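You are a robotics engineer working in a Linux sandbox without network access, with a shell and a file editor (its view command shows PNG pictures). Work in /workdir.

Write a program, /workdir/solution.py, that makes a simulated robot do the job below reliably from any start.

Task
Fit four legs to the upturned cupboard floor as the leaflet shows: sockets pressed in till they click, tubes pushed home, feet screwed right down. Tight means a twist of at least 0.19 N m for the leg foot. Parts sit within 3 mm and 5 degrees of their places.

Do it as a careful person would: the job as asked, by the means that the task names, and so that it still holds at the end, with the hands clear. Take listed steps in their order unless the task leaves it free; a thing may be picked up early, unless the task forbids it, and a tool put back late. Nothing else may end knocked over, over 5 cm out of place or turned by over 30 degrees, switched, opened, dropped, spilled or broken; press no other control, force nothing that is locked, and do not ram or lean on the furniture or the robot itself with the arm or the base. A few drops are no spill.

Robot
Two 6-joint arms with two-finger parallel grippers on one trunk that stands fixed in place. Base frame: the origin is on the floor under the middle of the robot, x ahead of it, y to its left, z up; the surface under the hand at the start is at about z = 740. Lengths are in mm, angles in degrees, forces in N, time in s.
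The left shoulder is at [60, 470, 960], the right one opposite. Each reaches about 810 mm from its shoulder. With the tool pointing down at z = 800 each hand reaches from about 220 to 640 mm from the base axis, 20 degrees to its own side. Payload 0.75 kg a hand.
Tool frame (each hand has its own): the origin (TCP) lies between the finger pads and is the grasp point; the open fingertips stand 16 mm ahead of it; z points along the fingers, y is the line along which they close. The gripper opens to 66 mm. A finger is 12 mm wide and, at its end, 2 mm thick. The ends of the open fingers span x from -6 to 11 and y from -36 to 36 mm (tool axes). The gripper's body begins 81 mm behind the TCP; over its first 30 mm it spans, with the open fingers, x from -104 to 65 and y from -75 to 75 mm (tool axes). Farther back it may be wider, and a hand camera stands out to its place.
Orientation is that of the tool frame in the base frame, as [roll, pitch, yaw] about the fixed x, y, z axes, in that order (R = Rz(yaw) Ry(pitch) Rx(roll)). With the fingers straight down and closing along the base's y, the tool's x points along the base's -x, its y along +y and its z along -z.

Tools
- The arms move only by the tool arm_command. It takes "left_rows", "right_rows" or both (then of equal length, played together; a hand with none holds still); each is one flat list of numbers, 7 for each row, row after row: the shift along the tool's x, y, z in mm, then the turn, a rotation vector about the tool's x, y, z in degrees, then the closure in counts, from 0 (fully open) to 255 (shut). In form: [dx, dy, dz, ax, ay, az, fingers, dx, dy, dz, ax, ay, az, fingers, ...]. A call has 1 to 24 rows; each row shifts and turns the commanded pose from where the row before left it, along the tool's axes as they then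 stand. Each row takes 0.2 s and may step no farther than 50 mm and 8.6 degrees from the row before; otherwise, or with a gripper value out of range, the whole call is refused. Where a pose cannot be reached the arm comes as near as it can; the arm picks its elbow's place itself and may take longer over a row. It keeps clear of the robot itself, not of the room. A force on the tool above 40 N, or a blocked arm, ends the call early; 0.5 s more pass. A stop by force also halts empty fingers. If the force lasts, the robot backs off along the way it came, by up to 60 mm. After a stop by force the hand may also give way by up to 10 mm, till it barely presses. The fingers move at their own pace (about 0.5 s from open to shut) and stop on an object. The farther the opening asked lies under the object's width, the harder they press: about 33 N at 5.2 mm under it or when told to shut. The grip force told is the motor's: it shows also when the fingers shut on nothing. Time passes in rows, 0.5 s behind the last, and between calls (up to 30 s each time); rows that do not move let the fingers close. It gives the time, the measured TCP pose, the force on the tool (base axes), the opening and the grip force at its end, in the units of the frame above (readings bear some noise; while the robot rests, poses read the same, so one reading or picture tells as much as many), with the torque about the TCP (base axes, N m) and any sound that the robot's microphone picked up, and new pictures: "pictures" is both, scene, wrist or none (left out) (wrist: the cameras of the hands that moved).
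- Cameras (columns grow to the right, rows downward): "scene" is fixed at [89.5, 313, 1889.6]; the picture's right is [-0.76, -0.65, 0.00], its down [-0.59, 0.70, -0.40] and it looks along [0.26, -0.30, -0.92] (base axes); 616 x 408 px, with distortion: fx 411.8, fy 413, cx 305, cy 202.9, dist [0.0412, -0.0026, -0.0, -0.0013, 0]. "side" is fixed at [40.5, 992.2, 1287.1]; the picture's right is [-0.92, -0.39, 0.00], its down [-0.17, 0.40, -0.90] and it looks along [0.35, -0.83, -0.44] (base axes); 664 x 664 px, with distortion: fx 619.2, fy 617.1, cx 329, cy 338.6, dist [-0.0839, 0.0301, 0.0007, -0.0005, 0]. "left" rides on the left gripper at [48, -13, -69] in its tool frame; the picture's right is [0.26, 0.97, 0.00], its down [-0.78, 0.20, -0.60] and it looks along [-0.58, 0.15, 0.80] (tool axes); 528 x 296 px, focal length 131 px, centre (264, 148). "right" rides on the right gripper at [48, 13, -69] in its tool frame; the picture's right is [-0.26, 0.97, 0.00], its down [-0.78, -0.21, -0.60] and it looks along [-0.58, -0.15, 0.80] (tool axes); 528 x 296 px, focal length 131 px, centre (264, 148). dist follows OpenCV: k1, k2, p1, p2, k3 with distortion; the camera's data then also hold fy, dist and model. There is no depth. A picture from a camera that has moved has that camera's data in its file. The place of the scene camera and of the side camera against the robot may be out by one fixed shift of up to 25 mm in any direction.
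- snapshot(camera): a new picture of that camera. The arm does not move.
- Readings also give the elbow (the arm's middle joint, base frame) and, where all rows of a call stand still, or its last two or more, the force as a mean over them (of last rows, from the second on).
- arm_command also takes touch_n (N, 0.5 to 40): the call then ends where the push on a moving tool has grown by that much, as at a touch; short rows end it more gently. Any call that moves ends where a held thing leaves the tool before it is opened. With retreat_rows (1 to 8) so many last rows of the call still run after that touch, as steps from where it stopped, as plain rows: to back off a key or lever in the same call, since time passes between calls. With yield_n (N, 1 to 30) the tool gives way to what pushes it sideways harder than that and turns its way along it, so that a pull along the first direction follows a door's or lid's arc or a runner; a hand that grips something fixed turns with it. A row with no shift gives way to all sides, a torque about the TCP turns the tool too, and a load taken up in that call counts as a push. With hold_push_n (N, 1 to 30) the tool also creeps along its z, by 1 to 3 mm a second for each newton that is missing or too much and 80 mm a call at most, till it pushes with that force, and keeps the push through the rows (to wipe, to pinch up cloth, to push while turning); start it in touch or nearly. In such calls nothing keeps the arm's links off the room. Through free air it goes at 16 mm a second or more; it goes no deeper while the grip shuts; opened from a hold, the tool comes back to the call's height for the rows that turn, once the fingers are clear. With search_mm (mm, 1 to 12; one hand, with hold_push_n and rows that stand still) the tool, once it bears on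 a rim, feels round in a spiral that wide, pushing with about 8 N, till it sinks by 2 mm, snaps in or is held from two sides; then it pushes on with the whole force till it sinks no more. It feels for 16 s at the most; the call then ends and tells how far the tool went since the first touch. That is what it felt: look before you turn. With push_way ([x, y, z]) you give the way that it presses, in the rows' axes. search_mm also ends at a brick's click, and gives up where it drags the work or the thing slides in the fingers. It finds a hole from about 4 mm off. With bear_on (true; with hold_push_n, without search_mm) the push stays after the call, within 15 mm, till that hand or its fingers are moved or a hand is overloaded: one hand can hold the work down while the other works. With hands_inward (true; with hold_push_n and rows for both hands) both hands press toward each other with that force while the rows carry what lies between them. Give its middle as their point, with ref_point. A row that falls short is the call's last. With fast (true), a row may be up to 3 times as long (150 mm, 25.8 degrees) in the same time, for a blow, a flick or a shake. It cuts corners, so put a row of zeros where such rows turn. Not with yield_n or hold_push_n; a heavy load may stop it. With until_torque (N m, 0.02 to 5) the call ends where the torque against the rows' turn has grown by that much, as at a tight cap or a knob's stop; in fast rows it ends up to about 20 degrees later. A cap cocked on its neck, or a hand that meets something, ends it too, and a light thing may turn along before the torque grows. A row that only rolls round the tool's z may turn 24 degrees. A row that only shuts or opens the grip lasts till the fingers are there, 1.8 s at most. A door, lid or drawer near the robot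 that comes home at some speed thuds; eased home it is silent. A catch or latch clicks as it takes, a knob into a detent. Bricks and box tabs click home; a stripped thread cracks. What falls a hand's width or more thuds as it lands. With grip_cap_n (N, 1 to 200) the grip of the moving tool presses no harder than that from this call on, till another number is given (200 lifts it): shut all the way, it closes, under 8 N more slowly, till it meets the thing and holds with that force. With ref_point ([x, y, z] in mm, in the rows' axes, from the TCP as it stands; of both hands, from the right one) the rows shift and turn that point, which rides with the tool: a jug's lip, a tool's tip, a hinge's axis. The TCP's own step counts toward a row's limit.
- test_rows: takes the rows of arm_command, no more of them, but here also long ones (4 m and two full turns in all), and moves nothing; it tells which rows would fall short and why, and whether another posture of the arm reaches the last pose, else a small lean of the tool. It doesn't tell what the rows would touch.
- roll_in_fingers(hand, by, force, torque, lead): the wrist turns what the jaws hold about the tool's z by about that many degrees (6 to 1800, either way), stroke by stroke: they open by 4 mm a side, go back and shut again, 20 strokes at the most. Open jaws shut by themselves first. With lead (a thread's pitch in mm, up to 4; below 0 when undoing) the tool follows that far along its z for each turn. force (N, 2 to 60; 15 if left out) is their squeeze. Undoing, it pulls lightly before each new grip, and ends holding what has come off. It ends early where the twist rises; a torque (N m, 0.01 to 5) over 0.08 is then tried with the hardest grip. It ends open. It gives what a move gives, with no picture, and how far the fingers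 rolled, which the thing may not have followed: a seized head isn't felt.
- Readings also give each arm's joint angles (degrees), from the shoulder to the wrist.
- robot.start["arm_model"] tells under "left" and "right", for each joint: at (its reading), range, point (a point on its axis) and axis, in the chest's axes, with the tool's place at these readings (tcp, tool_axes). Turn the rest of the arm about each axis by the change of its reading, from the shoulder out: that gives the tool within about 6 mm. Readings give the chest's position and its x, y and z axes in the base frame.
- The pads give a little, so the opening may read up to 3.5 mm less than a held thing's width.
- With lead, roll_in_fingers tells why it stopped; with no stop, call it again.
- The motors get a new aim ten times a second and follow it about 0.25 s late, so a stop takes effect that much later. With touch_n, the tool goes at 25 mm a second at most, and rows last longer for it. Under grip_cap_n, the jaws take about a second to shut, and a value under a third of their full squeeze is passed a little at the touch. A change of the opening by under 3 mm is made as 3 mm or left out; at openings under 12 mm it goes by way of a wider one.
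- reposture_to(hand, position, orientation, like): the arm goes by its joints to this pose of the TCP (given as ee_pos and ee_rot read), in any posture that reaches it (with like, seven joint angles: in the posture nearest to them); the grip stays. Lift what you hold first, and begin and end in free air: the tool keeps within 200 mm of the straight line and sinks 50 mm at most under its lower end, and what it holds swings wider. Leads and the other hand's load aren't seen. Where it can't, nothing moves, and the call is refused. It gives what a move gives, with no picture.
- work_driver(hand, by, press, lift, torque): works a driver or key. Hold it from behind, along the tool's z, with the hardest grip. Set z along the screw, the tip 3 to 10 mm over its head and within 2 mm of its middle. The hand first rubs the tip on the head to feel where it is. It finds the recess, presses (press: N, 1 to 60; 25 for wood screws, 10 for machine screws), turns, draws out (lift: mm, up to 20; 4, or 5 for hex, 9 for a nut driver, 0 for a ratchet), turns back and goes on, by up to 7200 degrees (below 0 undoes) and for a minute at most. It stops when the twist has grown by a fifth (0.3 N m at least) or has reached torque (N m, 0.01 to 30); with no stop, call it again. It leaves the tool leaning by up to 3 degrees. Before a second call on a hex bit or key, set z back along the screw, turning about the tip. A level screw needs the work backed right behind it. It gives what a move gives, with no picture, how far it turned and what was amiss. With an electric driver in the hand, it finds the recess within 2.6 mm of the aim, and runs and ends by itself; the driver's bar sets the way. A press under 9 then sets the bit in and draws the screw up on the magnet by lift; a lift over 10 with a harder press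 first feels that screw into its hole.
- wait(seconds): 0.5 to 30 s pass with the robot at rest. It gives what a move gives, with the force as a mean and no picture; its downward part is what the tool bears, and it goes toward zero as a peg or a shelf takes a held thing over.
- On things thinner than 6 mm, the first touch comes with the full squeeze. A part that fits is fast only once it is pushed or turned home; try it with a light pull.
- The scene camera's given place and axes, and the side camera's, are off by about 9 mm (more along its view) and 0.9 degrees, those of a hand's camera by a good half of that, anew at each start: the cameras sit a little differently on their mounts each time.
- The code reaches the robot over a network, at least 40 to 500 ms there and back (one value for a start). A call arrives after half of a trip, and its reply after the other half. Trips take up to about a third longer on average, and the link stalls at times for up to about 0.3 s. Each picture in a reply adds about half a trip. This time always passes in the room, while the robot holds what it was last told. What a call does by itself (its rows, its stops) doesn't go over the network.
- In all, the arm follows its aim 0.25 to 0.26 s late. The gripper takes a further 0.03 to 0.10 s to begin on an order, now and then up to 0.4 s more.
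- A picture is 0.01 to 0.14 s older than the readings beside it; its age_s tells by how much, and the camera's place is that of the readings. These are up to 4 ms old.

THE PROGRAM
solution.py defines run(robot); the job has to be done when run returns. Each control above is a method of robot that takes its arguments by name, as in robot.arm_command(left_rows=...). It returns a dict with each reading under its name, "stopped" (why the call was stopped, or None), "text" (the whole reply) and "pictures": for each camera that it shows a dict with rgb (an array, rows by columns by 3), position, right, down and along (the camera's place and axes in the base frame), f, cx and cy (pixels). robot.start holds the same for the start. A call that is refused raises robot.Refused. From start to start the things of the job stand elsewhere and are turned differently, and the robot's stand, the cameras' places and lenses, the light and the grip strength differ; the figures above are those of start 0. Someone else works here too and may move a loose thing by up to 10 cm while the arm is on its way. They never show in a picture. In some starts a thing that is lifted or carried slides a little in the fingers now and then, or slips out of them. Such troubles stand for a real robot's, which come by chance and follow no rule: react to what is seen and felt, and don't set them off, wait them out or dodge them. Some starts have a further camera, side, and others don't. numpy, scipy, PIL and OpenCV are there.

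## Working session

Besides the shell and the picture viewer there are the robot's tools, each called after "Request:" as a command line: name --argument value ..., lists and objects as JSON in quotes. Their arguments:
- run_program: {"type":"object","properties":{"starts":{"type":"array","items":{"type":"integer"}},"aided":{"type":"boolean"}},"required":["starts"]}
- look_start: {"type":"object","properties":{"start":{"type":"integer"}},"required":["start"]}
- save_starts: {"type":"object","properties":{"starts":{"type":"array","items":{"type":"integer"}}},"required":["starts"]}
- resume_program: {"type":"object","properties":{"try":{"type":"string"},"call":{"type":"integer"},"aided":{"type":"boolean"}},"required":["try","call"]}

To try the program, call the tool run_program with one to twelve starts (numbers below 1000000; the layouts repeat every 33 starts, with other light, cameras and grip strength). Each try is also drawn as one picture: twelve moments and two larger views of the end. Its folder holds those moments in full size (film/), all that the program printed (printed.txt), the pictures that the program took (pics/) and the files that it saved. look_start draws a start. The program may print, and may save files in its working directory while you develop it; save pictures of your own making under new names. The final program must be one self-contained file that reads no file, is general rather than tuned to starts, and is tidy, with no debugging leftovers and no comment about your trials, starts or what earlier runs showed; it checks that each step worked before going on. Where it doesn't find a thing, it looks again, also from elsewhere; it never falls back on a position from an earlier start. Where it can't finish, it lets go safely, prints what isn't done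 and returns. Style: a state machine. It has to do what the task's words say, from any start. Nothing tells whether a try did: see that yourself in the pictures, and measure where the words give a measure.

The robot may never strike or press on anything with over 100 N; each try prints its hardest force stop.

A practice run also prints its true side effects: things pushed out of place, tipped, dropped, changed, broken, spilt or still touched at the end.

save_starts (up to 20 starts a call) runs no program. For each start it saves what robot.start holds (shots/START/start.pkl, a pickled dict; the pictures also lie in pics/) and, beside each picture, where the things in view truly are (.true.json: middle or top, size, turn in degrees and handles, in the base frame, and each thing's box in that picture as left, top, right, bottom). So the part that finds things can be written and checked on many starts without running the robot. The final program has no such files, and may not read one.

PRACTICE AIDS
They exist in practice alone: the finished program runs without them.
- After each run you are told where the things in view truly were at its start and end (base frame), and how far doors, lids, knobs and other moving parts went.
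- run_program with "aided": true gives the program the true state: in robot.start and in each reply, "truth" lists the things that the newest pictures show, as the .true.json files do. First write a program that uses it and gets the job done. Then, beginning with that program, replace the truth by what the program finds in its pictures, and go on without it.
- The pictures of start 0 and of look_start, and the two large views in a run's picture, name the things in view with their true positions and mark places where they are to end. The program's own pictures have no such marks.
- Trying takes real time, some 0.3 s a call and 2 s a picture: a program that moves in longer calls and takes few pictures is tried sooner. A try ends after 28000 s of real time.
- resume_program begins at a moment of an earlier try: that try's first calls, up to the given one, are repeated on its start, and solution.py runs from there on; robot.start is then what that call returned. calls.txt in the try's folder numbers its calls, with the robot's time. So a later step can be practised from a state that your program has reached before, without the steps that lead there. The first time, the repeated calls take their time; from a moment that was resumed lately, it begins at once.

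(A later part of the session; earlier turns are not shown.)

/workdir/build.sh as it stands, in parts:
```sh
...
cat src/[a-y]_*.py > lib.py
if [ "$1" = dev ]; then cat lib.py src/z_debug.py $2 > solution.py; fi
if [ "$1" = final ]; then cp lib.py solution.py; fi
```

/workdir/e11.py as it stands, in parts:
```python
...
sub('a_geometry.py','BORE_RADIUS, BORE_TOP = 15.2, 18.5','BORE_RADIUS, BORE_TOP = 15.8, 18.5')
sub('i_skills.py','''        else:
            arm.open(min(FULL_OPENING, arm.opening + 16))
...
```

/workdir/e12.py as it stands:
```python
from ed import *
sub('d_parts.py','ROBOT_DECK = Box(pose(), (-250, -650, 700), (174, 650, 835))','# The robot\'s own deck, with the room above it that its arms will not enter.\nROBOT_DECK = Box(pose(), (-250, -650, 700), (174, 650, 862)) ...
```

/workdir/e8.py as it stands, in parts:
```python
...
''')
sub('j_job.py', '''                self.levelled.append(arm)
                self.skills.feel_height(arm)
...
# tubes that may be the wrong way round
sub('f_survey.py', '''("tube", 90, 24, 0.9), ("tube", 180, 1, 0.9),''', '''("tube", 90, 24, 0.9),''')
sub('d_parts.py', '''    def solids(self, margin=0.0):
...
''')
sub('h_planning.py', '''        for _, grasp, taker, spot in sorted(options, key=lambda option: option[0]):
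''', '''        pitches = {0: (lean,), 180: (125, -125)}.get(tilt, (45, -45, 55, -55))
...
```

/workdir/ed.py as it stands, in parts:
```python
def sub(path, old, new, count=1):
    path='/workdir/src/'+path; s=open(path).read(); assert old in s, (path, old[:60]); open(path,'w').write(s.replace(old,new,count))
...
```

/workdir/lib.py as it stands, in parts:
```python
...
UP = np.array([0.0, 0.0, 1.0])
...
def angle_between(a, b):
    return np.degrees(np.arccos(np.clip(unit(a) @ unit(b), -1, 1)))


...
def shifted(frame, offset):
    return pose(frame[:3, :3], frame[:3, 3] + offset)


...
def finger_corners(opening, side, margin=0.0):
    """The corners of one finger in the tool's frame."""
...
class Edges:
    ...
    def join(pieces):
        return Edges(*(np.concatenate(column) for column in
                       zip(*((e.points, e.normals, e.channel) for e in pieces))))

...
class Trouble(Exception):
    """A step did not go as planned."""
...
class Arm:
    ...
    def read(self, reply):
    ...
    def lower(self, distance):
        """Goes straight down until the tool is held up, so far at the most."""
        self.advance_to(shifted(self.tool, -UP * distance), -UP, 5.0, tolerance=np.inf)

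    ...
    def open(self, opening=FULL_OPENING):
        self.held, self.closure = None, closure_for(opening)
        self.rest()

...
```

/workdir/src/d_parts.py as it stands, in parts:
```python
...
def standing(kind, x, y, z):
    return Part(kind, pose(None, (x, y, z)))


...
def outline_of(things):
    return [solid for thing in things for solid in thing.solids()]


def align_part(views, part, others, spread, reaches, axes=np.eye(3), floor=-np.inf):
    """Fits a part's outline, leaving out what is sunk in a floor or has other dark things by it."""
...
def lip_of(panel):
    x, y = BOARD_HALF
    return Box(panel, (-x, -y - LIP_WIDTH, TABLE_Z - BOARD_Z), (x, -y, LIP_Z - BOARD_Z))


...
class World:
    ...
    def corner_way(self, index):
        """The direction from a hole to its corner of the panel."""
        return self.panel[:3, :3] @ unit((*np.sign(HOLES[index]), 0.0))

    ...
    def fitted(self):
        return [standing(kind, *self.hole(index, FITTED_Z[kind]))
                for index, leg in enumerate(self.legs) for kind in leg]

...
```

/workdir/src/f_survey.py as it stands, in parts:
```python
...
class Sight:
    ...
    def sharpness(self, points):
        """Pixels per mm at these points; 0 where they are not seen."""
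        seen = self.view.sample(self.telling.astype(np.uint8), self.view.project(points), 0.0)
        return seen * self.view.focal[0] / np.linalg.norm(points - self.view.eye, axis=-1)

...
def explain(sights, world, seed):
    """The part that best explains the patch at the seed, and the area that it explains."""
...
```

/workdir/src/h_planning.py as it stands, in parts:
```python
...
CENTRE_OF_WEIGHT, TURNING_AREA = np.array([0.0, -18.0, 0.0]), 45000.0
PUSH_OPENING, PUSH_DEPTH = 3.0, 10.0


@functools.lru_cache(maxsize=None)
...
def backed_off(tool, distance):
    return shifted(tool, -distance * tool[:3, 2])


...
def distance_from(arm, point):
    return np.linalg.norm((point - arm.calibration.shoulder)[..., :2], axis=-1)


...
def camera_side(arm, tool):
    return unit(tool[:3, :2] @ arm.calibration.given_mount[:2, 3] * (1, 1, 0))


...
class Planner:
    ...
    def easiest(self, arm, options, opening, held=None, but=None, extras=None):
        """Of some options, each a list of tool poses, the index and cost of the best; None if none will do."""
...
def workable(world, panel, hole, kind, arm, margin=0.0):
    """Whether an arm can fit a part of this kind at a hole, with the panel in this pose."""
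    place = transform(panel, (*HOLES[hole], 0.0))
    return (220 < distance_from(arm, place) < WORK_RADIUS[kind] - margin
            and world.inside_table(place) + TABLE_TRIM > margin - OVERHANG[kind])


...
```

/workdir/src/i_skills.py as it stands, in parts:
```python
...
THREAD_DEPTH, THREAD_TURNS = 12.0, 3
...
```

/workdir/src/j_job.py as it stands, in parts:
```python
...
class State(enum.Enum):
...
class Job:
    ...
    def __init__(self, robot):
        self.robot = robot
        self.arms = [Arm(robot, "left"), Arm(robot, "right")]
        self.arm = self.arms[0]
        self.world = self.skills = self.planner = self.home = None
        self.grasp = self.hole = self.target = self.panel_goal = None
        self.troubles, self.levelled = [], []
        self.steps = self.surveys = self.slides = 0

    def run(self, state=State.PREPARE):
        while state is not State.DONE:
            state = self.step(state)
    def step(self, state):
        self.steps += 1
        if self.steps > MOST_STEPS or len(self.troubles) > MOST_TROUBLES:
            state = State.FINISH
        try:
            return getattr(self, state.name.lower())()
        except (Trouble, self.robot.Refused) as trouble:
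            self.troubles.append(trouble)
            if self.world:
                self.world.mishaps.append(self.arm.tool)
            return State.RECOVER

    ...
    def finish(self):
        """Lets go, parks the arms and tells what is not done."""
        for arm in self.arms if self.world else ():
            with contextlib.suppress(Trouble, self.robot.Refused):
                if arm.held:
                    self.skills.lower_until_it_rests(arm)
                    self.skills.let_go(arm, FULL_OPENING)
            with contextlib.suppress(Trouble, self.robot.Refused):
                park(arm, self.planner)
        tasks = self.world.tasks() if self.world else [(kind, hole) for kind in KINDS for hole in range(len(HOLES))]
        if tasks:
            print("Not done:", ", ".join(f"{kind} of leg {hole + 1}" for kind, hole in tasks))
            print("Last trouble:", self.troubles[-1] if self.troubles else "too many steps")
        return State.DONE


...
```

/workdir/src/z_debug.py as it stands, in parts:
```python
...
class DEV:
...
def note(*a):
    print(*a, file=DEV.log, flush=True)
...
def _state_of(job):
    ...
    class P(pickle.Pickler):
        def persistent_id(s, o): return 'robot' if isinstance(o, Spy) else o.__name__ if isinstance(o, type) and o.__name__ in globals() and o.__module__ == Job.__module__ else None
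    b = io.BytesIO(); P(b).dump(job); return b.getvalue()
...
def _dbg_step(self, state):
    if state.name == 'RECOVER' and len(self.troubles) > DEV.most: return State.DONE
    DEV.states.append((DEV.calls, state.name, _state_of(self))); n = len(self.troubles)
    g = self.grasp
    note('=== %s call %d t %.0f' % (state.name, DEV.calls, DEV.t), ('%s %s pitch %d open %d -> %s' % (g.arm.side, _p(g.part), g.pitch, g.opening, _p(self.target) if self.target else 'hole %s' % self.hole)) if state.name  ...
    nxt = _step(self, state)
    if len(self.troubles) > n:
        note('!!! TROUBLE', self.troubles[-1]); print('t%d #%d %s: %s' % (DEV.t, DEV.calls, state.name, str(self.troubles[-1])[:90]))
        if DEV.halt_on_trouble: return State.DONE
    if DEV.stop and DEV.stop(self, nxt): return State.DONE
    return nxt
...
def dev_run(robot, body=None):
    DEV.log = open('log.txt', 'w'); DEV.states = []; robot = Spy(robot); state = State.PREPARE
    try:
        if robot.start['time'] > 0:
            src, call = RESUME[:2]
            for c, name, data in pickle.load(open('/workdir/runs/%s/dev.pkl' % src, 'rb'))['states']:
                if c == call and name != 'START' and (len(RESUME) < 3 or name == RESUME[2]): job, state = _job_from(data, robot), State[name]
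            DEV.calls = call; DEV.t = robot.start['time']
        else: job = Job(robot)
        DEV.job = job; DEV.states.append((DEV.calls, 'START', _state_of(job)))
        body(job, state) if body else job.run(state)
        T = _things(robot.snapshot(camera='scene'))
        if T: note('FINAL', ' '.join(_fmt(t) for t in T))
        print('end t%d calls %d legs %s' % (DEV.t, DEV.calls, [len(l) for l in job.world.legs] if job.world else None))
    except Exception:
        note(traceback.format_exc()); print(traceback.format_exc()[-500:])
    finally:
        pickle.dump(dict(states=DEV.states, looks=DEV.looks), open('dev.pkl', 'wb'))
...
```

```bash
cd /workdir && cat > lint.py <<'EOF'
import ast,re,sys
src=open('lib.py').read(); t=ast.parse(src)
names=[]
for n in ast.walk(t):
    if isinstance(n,(ast.FunctionDef,ast.ClassDef)): names.append(n.name)
    if isinstance(n,ast.Import): names+=[a.asname or a.name for a in n.names]
    if isinstance(n,ast.ImportFrom): names+=[a.asname or a.name for a in n.names]
for n in t.body:
    if isinstance(n,ast.Assign): names+=[x.id for tt in n.targets for x in ast.walk(tt) if isinstance(x,ast.Name)]
print('unused:',[n for n in set(names) if len(re.findall(r'\b%s\b'%n,src))<2])
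for f in ast.walk(t):
    if isinstance(f,ast.FunctionDef):
        loads={x.id for x in ast.walk(f) if isinstance(x,ast.Name) and isinstance(x.ctx,ast.Load)}
        un={x.id for x in ast.walk(f) if isinstance(x,ast.Name) and isinstance(x.ctx,ast.Store)}|{a.arg for a in f.args.args}
        un={u for u in un-loads if not u.startswith('_') and u!='self'}
        if un: print(f.name,un)
for i,l in enumerate(src.split('\n'),1):
    if len(l)>120: print(i,len(l),l.strip()[:125])
print(len(src.split('\n')),'lines')
EOF
python3 lint.py; cat src/b_kinematics.py
```

```text
unused: ['prepare', 'choose', 'finish', 'recover', 'survey']
715 123 return [part for part in self.fitted() + self.loose if not (but and np.linalg.norm(part.centre - but.centre) < 15)]
1067 130 part, area = explain([sights[k] for k in np.argsort(sharpness)[-3:] if sharpness[k] >= 0.5 * max(sharpness)], world, seed)
1502 123 tips, roots = np.concatenate([finger_corners(PUSH_OPENING, side).reshape(2, 4, 3) for side in (-1, 1)], 1) @ rotation.T
1594 124 best = self.easiest(arm, [[tool, shifted(tool, UP * 28), backed_off(tool, 28)] for tool in tools], opening, but=but)
1602 121 extras = [max(0, angle_between(camera_side(arm, tool), self.world.corner_way(hole)) - 15) / 12 for tool in tools]
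1620 132 for aside, lean, roll in itertools.product({miss, -miss}, range(0, 43, 6), (0, 25, -25, 60, -60, 100, -100, 150, -150)):
1750 126 able = np.array([[workable(world, panel, hole, kind, arm, margin) for arm in arms] for k, hole in tasks if k == kind])
1752 125 near = [sum(part.kind == kind and distance_from(arm, part.centre) < 730 for part in world.loose) for arm in arms]
2147 124 fits = [align_part([view], standing("foot", *(place + UP * height)), outline_of(others + [lip_of(world.panel)]),
2457 lines


# ---------------------------------------------------------------------------------------------
# Arm kinematics and the shape of the hand
# ---------------------------------------------------------------------------------------------

UPPER_ARM, FOREARM, WRIST_TO_TCP = 305.85, 300.0, 199.72
ELBOW_OFFSET = 11.27
FULL_OPENING = 66.0
FINGERTIP_Z = 15.5


def forward(shoulder, q):
    """The tool's pose at these joint angles."""
    plane = rot_z(q[0])
    forearm = plane @ rot_y(q[1] + q[2])
    tool = forearm @ rot_z(q[3]) @ rot_y(q[4]) @ rot_z(q[5])
    elbow = shoulder + plane @ rot_y(q[1] + ELBOW_OFFSET)[:, 2] * UPPER_ARM
    return pose(tool, elbow + forearm[:, 2] * FOREARM + tool[:, 2] * WRIST_TO_TCP)


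def backward(shoulder, tool):
    """The joint angles for a tool pose, elbow up; a pose out of reach gives a straight arm."""
    wrist = tool[:3, 3] - tool[:3, 2] * WRIST_TO_TCP - shoulder
    swing = np.degrees(np.arctan2(wrist[1], wrist[0]))
    cosine = (wrist @ wrist - UPPER_ARM ** 2 - FOREARM ** 2) / (2 * UPPER_ARM * FOREARM)
    bend = np.arccos(np.clip(cosine, -1, 1))
    lift = np.degrees(np.arctan2(np.hypot(wrist[0], wrist[1]), wrist[2])
                      - np.arctan2(FOREARM * np.sin(bend), UPPER_ARM + FOREARM * np.cos(bend)))
    bend = np.degrees(bend)
    rest = (rot_z(swing) @ rot_y(lift + bend)).T @ tool[:3, :3]
    hand = np.degrees([np.arctan2(rest[1, 2], rest[0, 2]), np.arccos(np.clip(rest[2, 2], -1, 1)),
                       np.arctan2(rest[2, 1], -rest[2, 0])])
    return np.array([swing, lift - ELBOW_OFFSET, bend + ELBOW_OFFSET, *hand])


def joint_torques(shoulder, q, force):
    """The joint torques (N m) with which the tool exerts a force."""
    here = forward(shoulder, q)[:3, 3]
    moved = np.array([forward(shoulder, q + step)[:3, 3] for step in np.eye(6) * 0.01])
    return (moved - here) @ force / np.radians(0.01) / 1000


def tool_down(azimuth, lean=0.0):
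    """Fingers down, tips leaning towards the azimuth, the camera on the other side."""
    return rot_z(azimuth) @ rot_y(180.0 - lean)


def finger_corners(opening, side, margin=0.0):
    """The corners of one finger in the tool's frame."""
    inner = opening / 2 - margin
    corners = []
    for z, x_low, x_high, thickness in ((FINGERTIP_Z + margin, -5, 6, 3), (-62, -27, 29, 27)):
        for x in (x_low - margin, x_high + margin):
            corners += [(x, side * y, z) for y in (inner, inner + thickness + 2 * margin)]
    return np.array(corners, float)


RAIL = box_corners((-40, -76, -110), (30, 76, -76))
```

```bash
cd /workdir && cat > e13.py <<'EOF'
from ed import *
sub('d_parts.py','''        return [part for part in self.fitted() + self.loose if not (but and np.linalg.norm(part.centre - but.centre) < 15)]
''','''        return [part for part in self.fitted() + self.loose
                if but is None or np.linalg.norm(part.centre - but.centre) >= 15]
''')
sub('f_survey.py','''        part, area = explain([sights[k] for k in np.argsort(sharpness)[-3:] if sharpness[k] >= 0.5 * max(sharpness)], world, seed)
''','''        sharpest = [sights[k] for k in np.argsort(sharpness)[-3:] if sharpness[k] >= 0.5 * max(sharpness)]
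        part, area = explain(sharpest, world, seed)
''')
sub('h_planning.py','''    tips, roots = np.concatenate([finger_corners(PUSH_OPENING, side).reshape(2, 4, 3) for side in (-1, 1)], 1) @ rotation.T
''','''    fingers = [finger_corners(PUSH_OPENING, side).reshape(2, 4, 3) for side in (-1, 1)]
    tips, roots = np.concatenate(fingers, 1) @ rotation.T
''')
sub('h_planning.py','''        best = self.easiest(arm, [[tool, shifted(tool, UP * 28), backed_off(tool, 28)] for tool in tools], opening, but=but)
''','''        options = [[tool, shifted(tool, UP * 28), backed_off(tool, 28)] for tool in tools]
        best = self.easiest(arm, options, opening, but=but)
''')
sub('h_planning.py','''        extras = [max(0, angle_between(camera_side(arm, tool), self.world.corner_way(hole)) - 15) / 12 for tool in tools]
''','''        corner = self.world.corner_way(hole)
        extras = [max(0, angle_between(camera_side(arm, tool), corner) - 15) / 12 for tool in tools]
''')
sub('h_planning.py','''itertools.product({miss, -miss}, range(0, 43, 6), (0, 25, -25, 60, -60, 100, -100, 150, -150)):''','''itertools.product({miss, -miss}, PUSH_LEANS, PUSH_ROLLS):''')
sub('h_planning.py','''PUSH_OPENING, PUSH_DEPTH = 3.0, 10.0
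''','''PUSH_OPENING, PUSH_DEPTH = 3.0, 10.0
PUSH_LEANS, PUSH_ROLLS = range(0, 43, 6), (0, 25, -25, 60, -60, 100, -100, 150, -150)
''')
sub('h_planning.py','''        able = np.array([[workable(world, panel, hole, kind, arm, margin) for arm in arms] for k, hole in tasks if k == kind])
        if len(able):
            near = [sum(part.kind == kind and distance_from(arm, part.centre) < 730 for part in world.loose) for arm in arms]
''','''        holes = [hole for k, hole in tasks if k == kind]
        if holes:
            able = np.array([[workable(world, panel, hole, kind, arm, margin) for arm in arms] for hole in holes])
            parts = [part for part in world.loose if part.kind == kind]
            near = [sum(distance_from(arm, part.centre) < 730 for part in parts) for arm in arms]
''')
sub('i_skills.py','''            fits = [align_part([view], standing("foot", *(place + UP * height)), outline_of(others + [lip_of(world.panel)]),
                               (0.5, 0.5, 0.5, 4, 4, 4), (6, 4, 3, 2, 2)) for height in np.linspace(0, THREAD_DEPTH, 3)]
''','''            guesses = [standing("foot", *(place + UP * height)) for height in np.linspace(0, THREAD_DEPTH, 3)]
            fits = [align_part([view], guess, outline_of(others + [lip_of(world.panel)]),
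                               (0.5, 0.5, 0.5, 4, 4, 4), (6, 4, 3, 2, 2)) for guess in guesses]
''')
sub('j_job.py','''        self.steps = self.surveys = self.slides = 0
''','''        self.steps = self.surveys = self.slides = 0
        # A picture that shows nothing of use can make a fit fail with one of the last two.
        self.setbacks = (Trouble, robot.Refused, ValueError, cv2.error)
''')
sub('j_job.py','''        self.steps += 1
        if self.steps''','''        """Runs one state; whatever goes wrong in it leads to RECOVER."""
        handlers = {State.PREPARE: self.prepare, State.SURVEY: self.survey, State.CHOOSE: self.choose,
                    State.SLIDE: self.slide, State.PICK: self.pick, State.SET_DOWN: self.set_down,
                    State.FIT: self.fit, State.SCREW: self.screw, State.TIGHTEN: self.tighten,
                    State.RECOVER: self.recover, State.FINISH: self.finish}
        self.steps += 1
        if self.steps''')
sub('j_job.py','''            return getattr(self, state.name.lower())()
        except (Trouble, self.robot.Refused) as trouble:''','''            return handlers[state]()
        except self.setbacks as trouble:''')
sub('j_job.py','contextlib.suppress(Trouble, self.robot.Refused)','contextlib.suppress(*self.setbacks)',2)
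sub('z_debug.py',"""return 'robot' if isinstance(o, Spy) else""","""return 'robot' if isinstance(o, Spy) else 'Trouble' if isinstance(o, type) and o.__name__ in ('Refused', 'error') else""")
sub('z_debug.py',"""        DEV.job = job; DEV.states""","""        job.setbacks = (Trouble, robot.Refused, ValueError, cv2.error)
        DEV.job = job; DEV.states""")
sub('z_debug.py',"""        note('!!! TROUBLE', self.troubles[-1]);""","""        if not isinstance(self.troubles[-1], Trouble): note(''.join(traceback.format_exception(self.troubles[-1]))); self.troubles[-1] = Trouble('EXC ' + repr(self.troubles[-1]))
        note('!!! TROUBLE', self.troubles[-1]);""")
EOF
python3 e13.py; ./build.sh lib; python3 lint.py; OMP_NUM_THREADS=1 python3 sim.py 0 26 | cut -c1-400; ./build.sh dev d1.py
```

```text
unused: []
2473 lines
 0 [460  70] n12 8s slideL[-90, 0](l30 s42 y-10 r0) Ls2 Ls0 Ls> Rs3 Ls(38)> Rs1 Rt3 Rt1 Rt> Lt2 Rt(30)> Lt0 Lf2 Rf3 Lf0 Rf1 slideL[0, 0](l30 s51 y-18 r0) OK
26 [510 170] n12 21s Ls2 Ls0 Ls(-30)> Ls1!45 Rt> slideL[-165, 25](l36 s52 y-35 r0) Ls(30)> Ls3 Rt(-45)> Lt3 slideL[-110, 12](l30 s46 y15 r0) Rt1 Rt(15)> Lt0 Rt(30)> Lt2 Lf2 Lf0 Rf> Lf(30)> Lf1 slideL[-165, 25](l18 s33 y-53 r0) Rf(38)> Lf(38)> Lf3 slideL[1, 0](l30 s46 y12 r-1) OK
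```

Request:
run_program --starts '[12,33,34,35,44,46,49,50,51,52,54,55]' --aided true

```text
start 12: the program ran to its end; ended at 2386 s after 1175 calls; force stops 8, the hardest at 44 N; side effects: none; picture: runs/042_start12/film.png
truly, at the start (base frame, mm): leg tube middle [337.0, -280.0, 800.0], turned -90.0 degrees; leg tube middle [425.0, -280.0, 800.0], turned -90.0 degrees; leg tube middle [513.0, -280.0, 800.0], turned -90.0 degrees; leg tube middle [647.0, -183.0, 800.0], turned 169.0 degrees; leg socket middle [282.0, 294.0, 760.0], turned 89.0 degrees; leg foot middle [353.0, 391.0, 760.0], turned 127.0 degrees; leg socket middle [452.0, 351.0, 760.0], turned 72.0 degrees; leg foot middle [430.0, 499.0, 760.0], turned 173.0 degrees; leg socket middle [571.0, 341.0, 761.0], turned -33.0 degrees; leg foot middle [469.0, -397.0, 760.0], turned 96.0 degrees; leg socket middle [665.0, 293.0, 760.0], turned 58.0 degrees; leg foot middle [366.0, -437.0, 760.0], turned 39.0 degrees; cupboard floor panel middle [460.0, 9.0, 758.0], turned -90.0 degrees
truly, at the end (base frame, mm): leg tube middle [365.0, -113.0, 823.0], turned 30.0 degrees; leg tube middle [375.0, 176.0, 823.0], turned -15.0 degrees; leg tube middle [535.0, -119.0, 823.0], turned 89.0 degrees; leg tube middle [545.0, 171.0, 823.0], turned 139.0 degrees; leg socket middle [365.0, -113.0, 765.0], turned -90.0 degrees; leg foot middle [375.0, 176.0, 878.0], turned 140.0 degrees; leg socket middle [546.0, 171.0, 765.0], turned -2.0 degrees; leg foot middle [545.0, 171.0, 878.0], turned 79.0 degrees; leg socket middle [376.0, 177.0, 765.0], turned -5.0 degrees; leg foot middle [535.0, -119.0, 878.0], turned -77.0 degrees; leg socket middle [535.0, -119.0, 765.0],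 turned 104.0 degrees; leg foot middle [365.0, -113.0, 878.0], turned -161.0 degrees
end t2385 calls 1175 legs [3, 3, 3, 3]

start 33: the program ran to its end; ended at 1960 s after 1178 calls; force stops 8, the hardest at 45 N; side effects: none; picture: runs/042_start33/film.png
truly, at the start (base frame, mm): leg tube middle [370.0, -288.0, 800.0], turned -32.0 degrees; leg tube middle [438.0, -185.0, 800.0], turned 93.0 degrees; leg tube middle [513.0, -230.0, 800.0], turned -90.0 degrees; leg tube middle [687.0, -216.0, 800.0], turned 116.0 degrees; leg socket middle [337.0, 345.0, 763.0], turned -90.0 degrees; leg foot middle [551.0, 469.0, 760.0], turned -7.0 degrees; leg socket middle [425.0, 345.0, 763.0], turned -90.0 degrees; leg foot middle [520.0, 565.0, 760.0], turned -49.0 degrees; leg socket middle [513.0, 345.0, 763.0], turned -90.0 degrees; leg foot middle [315.0, -378.0, 760.0], turned 99.0 degrees; leg socket middle [758.0, 349.0, 760.0], turned 98.0 degrees; leg foot middle [531.0, -339.0, 760.0], turned -80.0 degrees; cupboard floor panel middle [460.0, 59.0, 758.0], turned -90.0 degrees
truly, at the end (base frame, mm): leg tube middle [379.0, -80.0, 823.0], turned 39.0 degrees; leg tube middle [549.0, -76.0, 823.0], turned -126.0 degrees; leg tube middle [542.0, 214.0, 823.0], turned -22.0 degrees; leg tube middle [372.0, 209.0, 823.0], turned -157.0 degrees; leg socket middle [372.0, 210.0, 765.0], turned -105.0 degrees; leg foot middle [542.0, 214.0, 878.0], turned -19.0 degrees; leg socket middle [549.0, -76.0, 765.0], turned -58.0 degrees; leg foot middle [372.0, 209.0, 878.0], turned -56.0 degrees; leg socket middle [542.0, 214.0, 765.0], turned 151.0 degrees; leg foot middle [379.0, -80.0, 878.0], turned 177.0 degrees; leg socket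 middle [379.0, -80.0, 765.0], turned 128.0 degrees; leg foot middle [549.0, -76.0, 878.0], turned 99.0 degrees
end t1960 calls 1178 legs [3, 3, 3, 3]

start 34: the program ran to its end; ended at 2030 s after 1205 calls; force stops 8, the hardest at 43 N; side effects: none; picture: runs/042_start34/film.png
truly, at the start (base frame, mm): leg tube middle [283.0, -311.0, 800.0], turned 32.0 degrees; leg tube middle [425.0, -230.0, 800.0], turned -90.0 degrees; leg tube middle [534.0, -279.0, 800.0], turned -70.0 degrees; leg tube middle [721.0, -264.0, 800.0], turned 58.0 degrees; leg socket middle [337.0, 345.0, 763.0], turned -90.0 degrees; leg foot middle [353.0, 466.0, 760.0], turned 147.0 degrees; leg socket middle [425.0, 345.0, 763.0], turned -90.0 degrees; leg foot middle [446.0, 534.0, 760.0], turned -31.0 degrees; leg socket middle [513.0, 345.0, 763.0], turned -90.0 degrees; leg foot middle [640.0, -332.0, 760.0], turned 1.0 degrees; leg socket middle [716.0, 356.0, 760.0], turned -82.0 degrees; leg foot middle [415.0, -336.0, 760.0], turned 109.0 degrees; cupboard floor panel middle [460.0, 59.0, 758.0], turned -90.0 degrees
truly, at the end (base frame, mm): leg tube middle [380.0, -76.0, 823.0], turned 111.0 degrees; leg tube middle [551.0, -79.0, 823.0], turned 78.0 degrees; leg tube middle [554.0, 211.0, 823.0], turned -59.0 degrees; leg tube middle [384.0, 213.0, 823.0], turned 150.0 degrees; leg socket middle [385.0, 213.0, 765.0], turned -123.0 degrees; leg foot middle [384.0, 213.0, 878.0], turned 173.0 degrees; leg socket middle [551.0, -79.0, 765.0], turned 88.0 degrees; leg foot middle [554.0, 211.0, 878.0], turned -131.0 degrees; leg socket middle [555.0, 211.0, 765.0], turned 147.0 degrees; leg foot middle [380.0, -76.0, 878.0], turned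 102.0 degrees; leg socket middle [381.0, -77.0, 765.0], turned -146.0 degrees; leg foot middle [551.0, -79.0, 878.0], turned -60.0 degrees
end t2030 calls 1205 legs [3, 3, 3, 3]

start 35: the program ran to its end; ended at 2180 s after 1196 calls; force stops 8, the hardest at 44 N; side effects: none; picture: runs/042_start35/film.png
truly, at the start (base frame, mm): leg tube middle [291.0, -207.0, 800.0], turned -18.0 degrees; leg tube middle [425.0, -230.0, 800.0], turned -90.0 degrees; leg tube middle [539.0, -361.0, 800.0], turned -48.0 degrees; leg tube middle [707.0, -259.0, 800.0], turned 148.0 degrees; leg socket middle [368.0, 433.0, 760.0], turned 25.0 degrees; leg foot middle [566.0, 489.0, 760.0], turned 74.0 degrees; leg socket middle [425.0, 345.0, 763.0], turned -90.0 degrees; leg foot middle [733.0, 380.0, 760.0], turned 149.0 degrees; leg socket middle [513.0, 345.0, 763.0], turned -90.0 degrees; leg foot middle [327.0, -402.0, 760.0], turned -100.0 degrees; leg socket middle [601.0, 345.0, 763.0], turned -90.0 degrees; leg foot middle [447.0, -445.0, 760.0], turned 143.0 degrees; cupboard floor panel middle [460.0, 59.0, 758.0], turned -90.0 degrees
truly, at the end (base frame, mm): leg tube middle [381.0, -78.0, 823.0], turned 23.0 degrees; leg tube middle [551.0, -76.0, 823.0], turned 34.0 degrees; leg tube middle [547.0, 214.0, 823.0], turned -30.0 degrees; leg tube middle [377.0, 211.0, 823.0], turned -118.0 degrees; leg socket middle [377.0, 211.0, 765.0], turned -3.0 degrees; leg foot middle [547.0, 214.0, 878.0], turned 3.0 degrees; leg socket middle [547.0, 214.0, 765.0], turned 148.0 degrees; leg foot middle [377.0, 211.0, 878.0], turned 139.0 degrees; leg socket middle [551.0, -76.0, 765.0], turned -59.0 degrees; leg foot middle [381.0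, -78.0, 878.0], turned -19.0 degrees; leg socket middle [381.0, -79.0, 765.0], turned -137.0 degrees; leg foot middle [551.0, -76.0, 878.0], turned -51.0 degrees
end t2179 calls 1196 legs [3, 3, 3, 3]

start 44: the program ran to its end; ended at 2067 s after 1177 calls; force stops 8, the hardest at 42 N; side effects: none; picture: runs/042_start44/film.png
truly, at the start (base frame, mm): leg tube middle [287.0, -306.0, 800.0], turned 121.0 degrees; leg tube middle [451.0, -328.0, 800.0], turned 120.0 degrees; leg tube middle [489.0, -234.0, 800.0], turned 92.0 degrees; leg tube middle [666.0, -313.0, 800.0], turned -75.0 degrees; leg socket middle [337.0, 295.0, 763.0], turned -90.0 degrees; leg foot middle [367.0, 481.0, 760.0], turned -90.0 degrees; leg socket middle [425.0, 295.0, 763.0], turned -90.0 degrees; leg foot middle [567.0, 470.0, 760.0], turned -21.0 degrees; leg socket middle [528.0, 379.0, 760.0], turned -92.0 degrees; leg foot middle [576.0, -405.0, 760.0], turned 100.0 degrees; leg socket middle [657.0, 300.0, 761.0], turned 59.0 degrees; leg foot middle [481.0, -447.0, 760.0], turned 58.0 degrees; cupboard floor panel middle [460.0, 9.0, 758.0], turned -90.0 degrees
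truly, at the end (base frame, mm): leg tube middle [375.0, -135.0, 823.0], turned 138.0 degrees; leg tube middle [364.0, 154.0, 823.0], turned -132.0 degrees; leg tube middle [545.0, -129.0, 823.0], turned -95.0 degrees; leg tube middle [534.0, 161.0, 823.0], turned -65.0 degrees; leg socket middle [365.0, 154.0, 765.0], turned -107.0 degrees; leg foot middle [364.0, 154.0, 878.0], turned -73.0 degrees; leg socket middle [535.0, 160.0, 765.0], turned 163.0 degrees; leg foot middle [534.0, 161.0, 878.0], turned -89.0 degrees; leg socket middle [375.0, -136.0, 765.0], turned -135.0 degrees; leg foot middle [545.0, -129.0, 878.0], turned -58.0 degrees; leg socket middle [545.0, -129.0, 765.0], turned 142.0 degrees; leg foot middle [375.0, -135.0, 878.0], turned 117.0 degrees
end t2067 calls 1177 legs [3, 3, 3, 3]

start 46: the program ran to its end; ended at 2257 s after 1113 calls; force stops 8, the hardest at 43 N; side effects: none; picture: runs/042_start46/film.png
truly, at the start (base frame, mm): leg tube middle [284.0, -228.0, 800.0], turned 2.0 degrees; leg tube middle [425.0, -230.0, 800.0], turned -90.0 degrees; leg tube middle [513.0, -230.0, 800.0], turned -90.0 degrees; leg tube middle [638.0, -108.0, 800.0], turned -168.0 degrees; leg socket middle [317.0, 458.0, 760.0], turned 92.0 degrees; leg foot middle [455.0, 571.0, 760.0], turned 130.0 degrees; leg socket middle [425.0, 345.0, 763.0], turned -90.0 degrees; leg foot middle [764.0, 308.0, 760.0], turned 156.0 degrees; leg socket middle [513.0, 345.0, 763.0], turned -90.0 degrees; leg foot middle [444.0, -405.0, 760.0], turned 106.0 degrees; leg socket middle [540.0, 467.0, 760.0], turned -135.0 degrees; leg foot middle [554.0, -317.0, 760.0], turned 66.0 degrees; cupboard floor panel middle [460.0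, 59.0, 758.0], turned -90.0 degrees
truly, at the end (base frame, mm): leg tube middle [377.0, -74.0, 823.0], turned 61.0 degrees; leg tube middle [547.0, -76.0, 823.0], turned 49.0 degrees; leg tube middle [549.0, 215.0, 823.0], turned -77.0 degrees; leg tube middle [379.0, 216.0, 823.0], turned -106.0 degrees; leg socket middle [547.0, -76.0, 765.0], turned 121.0 degrees; leg foot middle [549.0, 215.0, 878.0], turned 48.0 degrees; leg socket middle [378.0, -74.0, 765.0], turned -32.0 degrees; leg foot middle [379.0, 216.0, 878.0], turned 66.0 degrees; leg socket middle [550.0, 214.0, 765.0], turned 148.0 degrees; leg foot middle [377.0, -74.0, 878.0], turned -154.0 degrees; leg socket middle [380.0, 216.0, 765.0], turned 177.0 degrees; leg foot middle [547.0, -76.0, 878.0], turned -126.0 degrees
end t2256 calls 1113 legs [3, 3, 3, 3]

start 49: the program ran to its end; ended at 786 s after 373 calls; force stops 0; side effects: none; picture: runs/042_start49/film.png
truly, at the start (base frame, mm): leg tube middle [353.0, -326.0, 800.0], turned -141.0 degrees; leg tube middle [425.0, -280.0, 800.0], turned -90.0 degrees; leg tube middle [452.0, -362.0, 800.0], turned -91.0 degrees; leg tube middle [510.0, -379.0, 800.0], turned 19.0 degrees; leg socket middle [287.0, 279.0, 761.0], turned 50.0 degrees; leg foot middle [394.0, 523.0, 760.0], turned -20.0 degrees; leg socket middle [425.0, 295.0, 763.0], turned -90.0 degrees; leg foot middle [411.0, 393.0, 760.0], turned 18.0 degrees; leg socket middle [513.0, 295.0, 763.0], turned -90.0 degrees; leg foot middle [428.0, -475.0, 760.0], turned -59.0 degrees; leg socket middle [632.0, 360.0, 760.0], turned -119.0 degrees; leg foot middle [705.0, -300.0, 760.0], turned 3.0 degrees; cupboard floor panel middle [460.0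, 9.0, 758.0], turned -90.0 degrees
truly, at the end (base frame, mm): leg tube middle [353.0, -326.0, 800.0], turned -141.0 degrees; leg tube middle [425.0, -280.0, 800.0], turned -90.0 degrees; leg tube middle [452.0, -362.0, 800.0], turned -91.0 degrees; leg tube middle [510.0, -379.0, 800.0], turned 19.0 degrees; leg socket middle [317.0, -118.0, 766.0], turned 38.0 degrees; leg foot middle [394.0, 523.0, 760.0], turned -20.0 degrees; leg socket middle [495.0, 167.0, 766.0], turned 165.0 degrees; leg foot middle [411.0, 393.0, 760.0], turned 18.0 degrees; leg socket middle [326.0, 172.0, 765.0], turned -119.0 degrees; leg foot middle [428.0, -475.0, 760.0], turned -59.0 degrees; leg socket middle [722.0, 353.0, 761.0], turned -117.0 degrees; leg foot middle [705.0, -300.0, 760.0], turned 3.0 degrees; lamp box middle [535.0, 990.0, 770.0], turned -87.0 degrees; touch-up paint tin middle [425.0, 990.0, 770.0], turned -90.0 degrees
t484 #219 SET_DOWN: the left arm does not get to its place
t671 #312 CHOOSE: no socket can be reached
t693 #324 CHOOSE: no socket can be reached
t715 #336 CHOOSE: no socket can be reached
t738 #348 CHOOSE: no socket can be reached
t761 #360 CHOOSE: no socket can be reached
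t784 #372 CHOOSE: no socket can be reached
end t784 calls 373 legs [1, 1, 1, 0]

start 50: the program ran to its end; ended at 2211 s after 1161 calls; force stops 8, the hardest at 42 N; side effects: none; picture: runs/042_start50/film.png
truly, at the start (base frame, mm): leg tube middle [413.0, -333.0, 800.0], turned -90.0 degrees; leg tube middle [425.0, -230.0, 800.0], turned -90.0 degrees; leg tube middle [544.0, -275.0, 800.0], turned 101.0 degrees; leg tube middle [709.0, -230.0, 800.0], turned -16.0 degrees; leg socket middle [337.0, 345.0, 763.0], turned -90.0 degrees; leg foot middle [462.0, 488.0, 760.0], turned 110.0 degrees; leg socket middle [425.0, 345.0, 763.0], turned -90.0 degrees; leg foot middle [325.0, 566.0, 760.0], turned 156.0 degrees; leg socket middle [570.0, 399.0, 761.0], turned 69.0 degrees; leg foot middle [545.0, -456.0, 760.0], turned -108.0 degrees; leg socket middle [551.0, 495.0, 760.0], turned 19.0 degrees; leg foot middle [540.0, -348.0, 760.0], turned -82.0 degrees; cupboard floor panel middle [460.0, 59.0, 758.0], turned -90.0 degrees; leaflet middle [770.0, 72.0, 873.0], turned -86.0 degrees
truly, at the end (base frame, mm): leg tube middle [378.0, -81.0, 823.0], turned 8.0 degrees; leg tube middle [548.0, -78.0, 823.0], turned 76.0 degrees; leg tube middle [543.0, 212.0, 823.0], turned 56.0 degrees; leg tube middle [373.0, 209.0, 823.0], turned 44.0 degrees; leg socket middle [374.0, 209.0, 765.0], turned -122.0 degrees; leg foot middle [543.0, 212.0, 878.0], turned -13.0 degrees; leg socket middle [544.0, 212.0, 765.0], turned 149.0 degrees; leg foot middle [373.0, 209.0, 878.0], turned 108.0 degrees; leg socket middle [379.0, -81.0, 765.0], turned -17.0 degrees; leg foot middle [378.0, -81.0, 878.0], turned 31.0 degrees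; leg socket middle [549.0, -78.0, 765.0], turned 36.0 degrees; leg foot middle [548.0, -78.0, 878.0], turned 110.0 degrees
end t2210 calls 1161 legs [3, 3, 3, 3]

start 51: the program ran to its end; ended at 1999 s after 1197 calls; force stops 8, the hardest at 43 N; side effects: none; picture: runs/042_start51/film.png
truly, at the start (base frame, mm): leg tube middle [287.0, -280.0, 800.0], turned -90.0 degrees; leg tube middle [375.0, -280.0, 800.0], turned -90.0 degrees; leg tube middle [463.0, -280.0, 800.0], turned -90.0 degrees; leg tube middle [622.0, -234.0, 800.0], turned 29.0 degrees; leg socket middle [287.0, 295.0, 763.0], turned -90.0 degrees; leg foot middle [303.0, 451.0, 760.0], turned 19.0 degrees; leg socket middle [375.0, 295.0, 763.0], turned -90.0 degrees; leg foot middle [549.0, 420.0, 760.0], turned -90.0 degrees; leg socket middle [460.0, 435.0, 760.0], turned 79.0 degrees; leg foot middle [633.0, -330.0, 760.0], turned -92.0 degrees; leg socket middle [594.0, 342.0, 761.0], turned -38.0 degrees; leg foot middle [336.0, -364.0, 760.0], turned -118.0 degrees; cupboard floor panel middle [410.0, 9.0, 758.0], turned -90.0 degrees; leaflet middle [729.0, 39.0, 873.0], turned -99.0 degrees
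truly, at the end (base frame, mm): leg tube middle [323.0, 166.0, 823.0], turned -47.0 degrees; leg tube middle [325.0, -124.0, 823.0], turned 0.0 degrees; leg tube middle [495.0, -123.0, 823.0], turned 101.0 degrees; leg tube middle [493.0, 167.0, 823.0], turned 39.0 degrees; leg socket middle [324.0, -124.0, 765.0], turned -122.0 degrees; leg foot middle [323.0, 166.0, 878.0], turned 0.0 degrees; leg socket middle [323.0, 166.0, 765.0], turned -106.0 degrees; leg foot middle [493.0, 167.0, 878.0], turned -160.0 degrees; leg socket middle [493.0, 167.0, 765.0], turned -60.0 degrees; leg foot middle [495.0, -123.0, 878.0], turned 125.0 degrees; leg socket middle [494.0, -123.0, 765.0], turned -45.0 degrees; leg foot middle [325.0, -124.0, 878.0], turned -2.0 degrees
t1801 #1082 SCREW: the fingers did not close on the foot as they should
end t1998 calls 1197 legs [3, 3, 3, 3]

start 52: the program ran to its end; ended at 2332 s after 1162 calls; force stops 8, the hardest at 46 N; side effects: none; picture: runs/042_start52/film.png
truly, at the start (base frame, mm): leg tube middle [337.0, -180.0, 800.0], turned -90.0 degrees; leg tube middle [447.0, -281.0, 800.0], turned 71.0 degrees; leg tube middle [584.0, -278.0, 800.0], turned 173.0 degrees; leg tube middle [716.0, -198.0, 800.0], turned 120.0 degrees; leg socket middle [337.0, 395.0, 763.0], turned -90.0 degrees; leg foot middle [396.0, 487.0, 760.0], turned 169.0 degrees; leg socket middle [425.0, 395.0, 763.0], turned -90.0 degrees; leg foot middle [409.0, 610.0, 760.0], turned 62.0 degrees; leg socket middle [513.0, 395.0, 763.0], turned -90.0 degrees; leg foot middle [337.0, -265.0, 760.0], turned 105.0 degrees; leg socket middle [663.0, 256.0, 760.0], turned 84.0 degrees; leg foot middle [373.0, -388.0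, 760.0], turned -141.0 degrees; cupboard floor panel middle [460.0, 109.0, 758.0], turned -90.0 degrees; leaflet middle [816.0, 139.0, 873.0], turned -92.0 degrees
truly, at the end (base frame, mm): leg tube middle [375.0, -24.0, 823.0], turned -50.0 degrees; leg tube middle [545.0, -31.0, 823.0], turned -111.0 degrees; leg tube middle [556.0, 259.0, 823.0], turned 162.0 degrees; leg tube middle [386.0, 265.0, 823.0], turned 161.0 degrees; leg socket middle [386.0, 265.0, 765.0], turned -123.0 degrees; leg foot middle [556.0, 259.0, 878.0], turned 81.0 degrees; leg socket middle [556.0, 259.0, 765.0], turned 147.0 degrees; leg foot middle [386.0, 265.0, 878.0], turned 68.0 degrees; leg socket middle [376.0, -24.0, 765.0], turned -66.0 degrees; leg foot middle [375.0, -24.0, 878.0], turned 171.0 degrees; leg socket middle [546.0, -31.0, 765.0], turned 81.0 degrees; leg foot middle [545.0, -31.0, 878.0], turned 61.0 degrees
end t2331 calls 1162 legs [3, 3, 3, 3]

start 54: the program ran to its end; ended at 2093 s after 1228 calls; force stops 8, the hardest at 41 N; side effects: none; picture: runs/042_start54/film.png
truly, at the start (base frame, mm): leg tube middle [291.0, -155.0, 800.0], turned 24.0 degrees; leg tube middle [400.0, -184.0, 800.0], turned 92.0 degrees; leg tube middle [567.0, -301.0, 800.0], turned -62.0 degrees; leg tube middle [654.0, -243.0, 800.0], turned 153.0 degrees; leg socket middle [339.0, 408.0, 760.0], turned 116.0 degrees; leg foot middle [387.0, 577.0, 760.0], turned 107.0 degrees; leg socket middle [425.0, 345.0, 763.0], turned -90.0 degrees; leg foot middle [624.0, 469.0, 760.0], turned 55.0 degrees; leg socket middle [513.0, 345.0, 763.0], turned -90.0 degrees; leg foot middle [369.0, -336.0, 760.0], turned 31.0 degrees; leg socket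 middle [601.0, 345.0, 763.0], turned -90.0 degrees; leg foot middle [558.0, -381.0, 760.0], turned 56.0 degrees; cupboard floor panel middle [460.0, 59.0, 758.0], turned -90.0 degrees
truly, at the end (base frame, mm): leg tube middle [544.0, 216.0, 823.0], turned -13.0 degrees; leg tube middle [547.0, -74.0, 823.0], turned -103.0 degrees; leg tube middle [377.0, -76.0, 823.0], turned 49.0 degrees; leg tube middle [374.0, 214.0, 823.0], turned -108.0 degrees; leg socket middle [548.0, -74.0, 765.0], turned 72.0 degrees; leg foot middle [374.0, 214.0, 878.0], turned 100.0 degrees; leg socket middle [544.0, 216.0, 765.0], turned 148.0 degrees; leg foot middle [544.0, 216.0, 878.0], turned -29.0 degrees; leg socket middle [374.0, 214.0, 765.0], turned -120.0 degrees; leg foot middle [547.0, -74.0, 878.0], turned -153.0 degrees; leg socket middle [378.0, -76.0, 765.0], turned -136.0 degrees; leg foot middle [377.0, -76.0, 878.0], turned 179.0 degrees
end t2092 calls 1228 legs [3, 3, 3, 3]

start 55: the program ran to its end; ended at 2034 s after 1184 calls; force stops 8, the hardest at 41 N; side effects: none; picture: runs/042_start55/film.png
truly, at the start (base frame, mm): leg tube middle [285.0, -41.0, 800.0], turned -77.0 degrees; leg tube middle [425.0, -230.0, 800.0], turned -90.0 degrees; leg tube middle [521.0, -183.0, 800.0], turned 25.0 degrees; leg tube middle [628.0, -128.0, 800.0], turned -88.0 degrees; leg socket middle [337.0, 345.0, 763.0], turned -90.0 degrees; leg foot middle [321.0, 446.0, 760.0], turned 40.0 degrees; leg socket middle [417.0, 390.0, 761.0], turned 174.0 degrees; leg foot middle [515.0, 438.0, 760.0], turned -3.0 degrees; leg socket middle [513.0, 345.0, 763.0], turned -90.0 degrees; leg foot middle [388.0, -334.0, 760.0], turned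 -86.0 degrees; leg socket middle [623.0, 409.0, 760.0], turned 25.0 degrees; leg foot middle [476.0, -364.0, 760.0], turned 91.0 degrees; cupboard floor panel middle [460.0, 59.0, 758.0], turned -90.0 degrees
truly, at the end (base frame, mm): leg tube middle [537.0, 217.0, 823.0], turned 80.0 degrees; leg tube middle [370.0, -75.0, 823.0], turned -25.0 degrees; leg tube middle [540.0, -73.0, 823.0], turned 162.0 degrees; leg tube middle [367.0, 215.0, 823.0], turned -20.0 degrees; leg socket middle [367.0, 215.0, 765.0], turned -119.0 degrees; leg foot middle [367.0, 215.0, 878.0], turned 48.0 degrees; leg socket middle [541.0, -73.0, 765.0], turned 91.0 degrees; leg foot middle [537.0, 217.0, 878.0], turned -100.0 degrees; leg socket middle [537.0, 217.0, 765.0], turned 149.0 degrees; leg foot middle [540.0, -73.0, 878.0], turned 64.0 degrees; leg socket middle [371.0, -75.0, 765.0], turned -40.0 degrees; leg foot middle [370.0, -75.0, 878.0], turned -176.0 degrees
end t2034 calls 1184 legs [3, 3, 3, 3]
```

```bash
cd /workdir; grep -E "^=== (PICK|SLIDE|SET|RECO|SURV)|TROUBLE|TRUE.*sock\(7|find_parts" runs/042_start49/log.txt | cut -c1-210 | sed -n 3,60p
```

```text
       find_parts 7.8s foot(703.1,-310.9,760.2 t0.4) foot(423.9,-481.8,761.7 t1.2) foot(418.4,384.0,758.6 t1.1) foot(402.0,514.0,758.0 t0.7) sock(518.6,284.7,761.5 t2.0) sock(638.3,348.8,758.9 t1.5) sock(429.8,
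=== SLIDE call 109 t 240 (array([411.6,  11.7]), array([461.6,  11.4]))
=== PICK call 125 t 286 left sock(429.8,285.5,761.8 t0.0) pitch 0 open 60 -> hole 2
       find_parts 0.9s sock(431.4,285.7,762.1 t0.1) sock(520.8,284.8,762.5 t0.8) foot(418.4,383.9,759.0 t1.5)
=== PICK call 158 t 355 left sock(520.8,284.8,762.5 t0.0) pitch 0 open 60 -> hole 0
       find_parts 0.2s sock(519.0,284.9,762.9 t0.8)
=== PICK call 194 t 430 left sock(293.8,270.9,760.0 t0.0) pitch 0 open 60 -> sock(380.0,0.0,778.5 t0.0)
       find_parts 0.3s sock(292.4,271.6,759.3 t29.8)
       find_parts 0.8s foot(417.8,384.7,758.4 t1.9) sock(291.3,271.1,758.4 t30.3)
=== PICK call 203 t 447 left sock(291.3,271.1,758.4 t30.3) pitch -30 open 60 -> sock(380.0,-60.0,778.5 t0.0)
       find_parts 0.3s sock(292.0,271.6,758.3 t29.3)
=== SET_DOWN call 216 t 473 
!!! TROUBLE the left arm does not get to its place
=== RECOVER call 219 t 484 
=== SET_DOWN call 225 t 496 
=== PICK call 235 t 516 right sock(382.7,59.9,776.7 t0.0) pitch 15 open 60 -> sock(400.0,-80.0,778.5 t0.0)
       find_parts 0.2s sock(382.8,59.8,777.7 t1.7)
=== SET_DOWN call 249 t 546 
=== PICK call 260 t 568 right sock(401.3,-76.5,778.1 t0.0) pitch 0 open 60 -> hole 1
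       find_parts 0.3s sock(401.4,-77.1,777.9 t0.3)
=== PICK call 301 t 650 left sock(638.3,348.8,758.9 t0.0) pitch 15 open 60 -> sock(380.0,-20.0,778.5 t0.0)
       find_parts 0.3s sock(728.0,340.4,763.0 t29.5)
       find_parts 0.6s sock(728.4,339.7,761.6 t29.5)
!!! TROUBLE no socket can be reached
=== RECOVER call 312 t 672 
       find_parts 0.4s sock(728.7,339.4,761.3 t28.3)
!!! TROUBLE no socket can be reached
=== RECOVER call 324 t 694 
       find_parts 0.0s 
!!! TROUBLE no socket can be reached
=== RECOVER call 336 t 716 
       find_parts 0.0s 
!!! TROUBLE no socket can be reached
=== RECOVER call 348 t 738 
       find_parts 0.0s 
!!! TROUBLE no socket can be reached
=== RECOVER call 360 t 761 
       find_parts 0.0s 
!!! TROUBLE no socket can be reached
```

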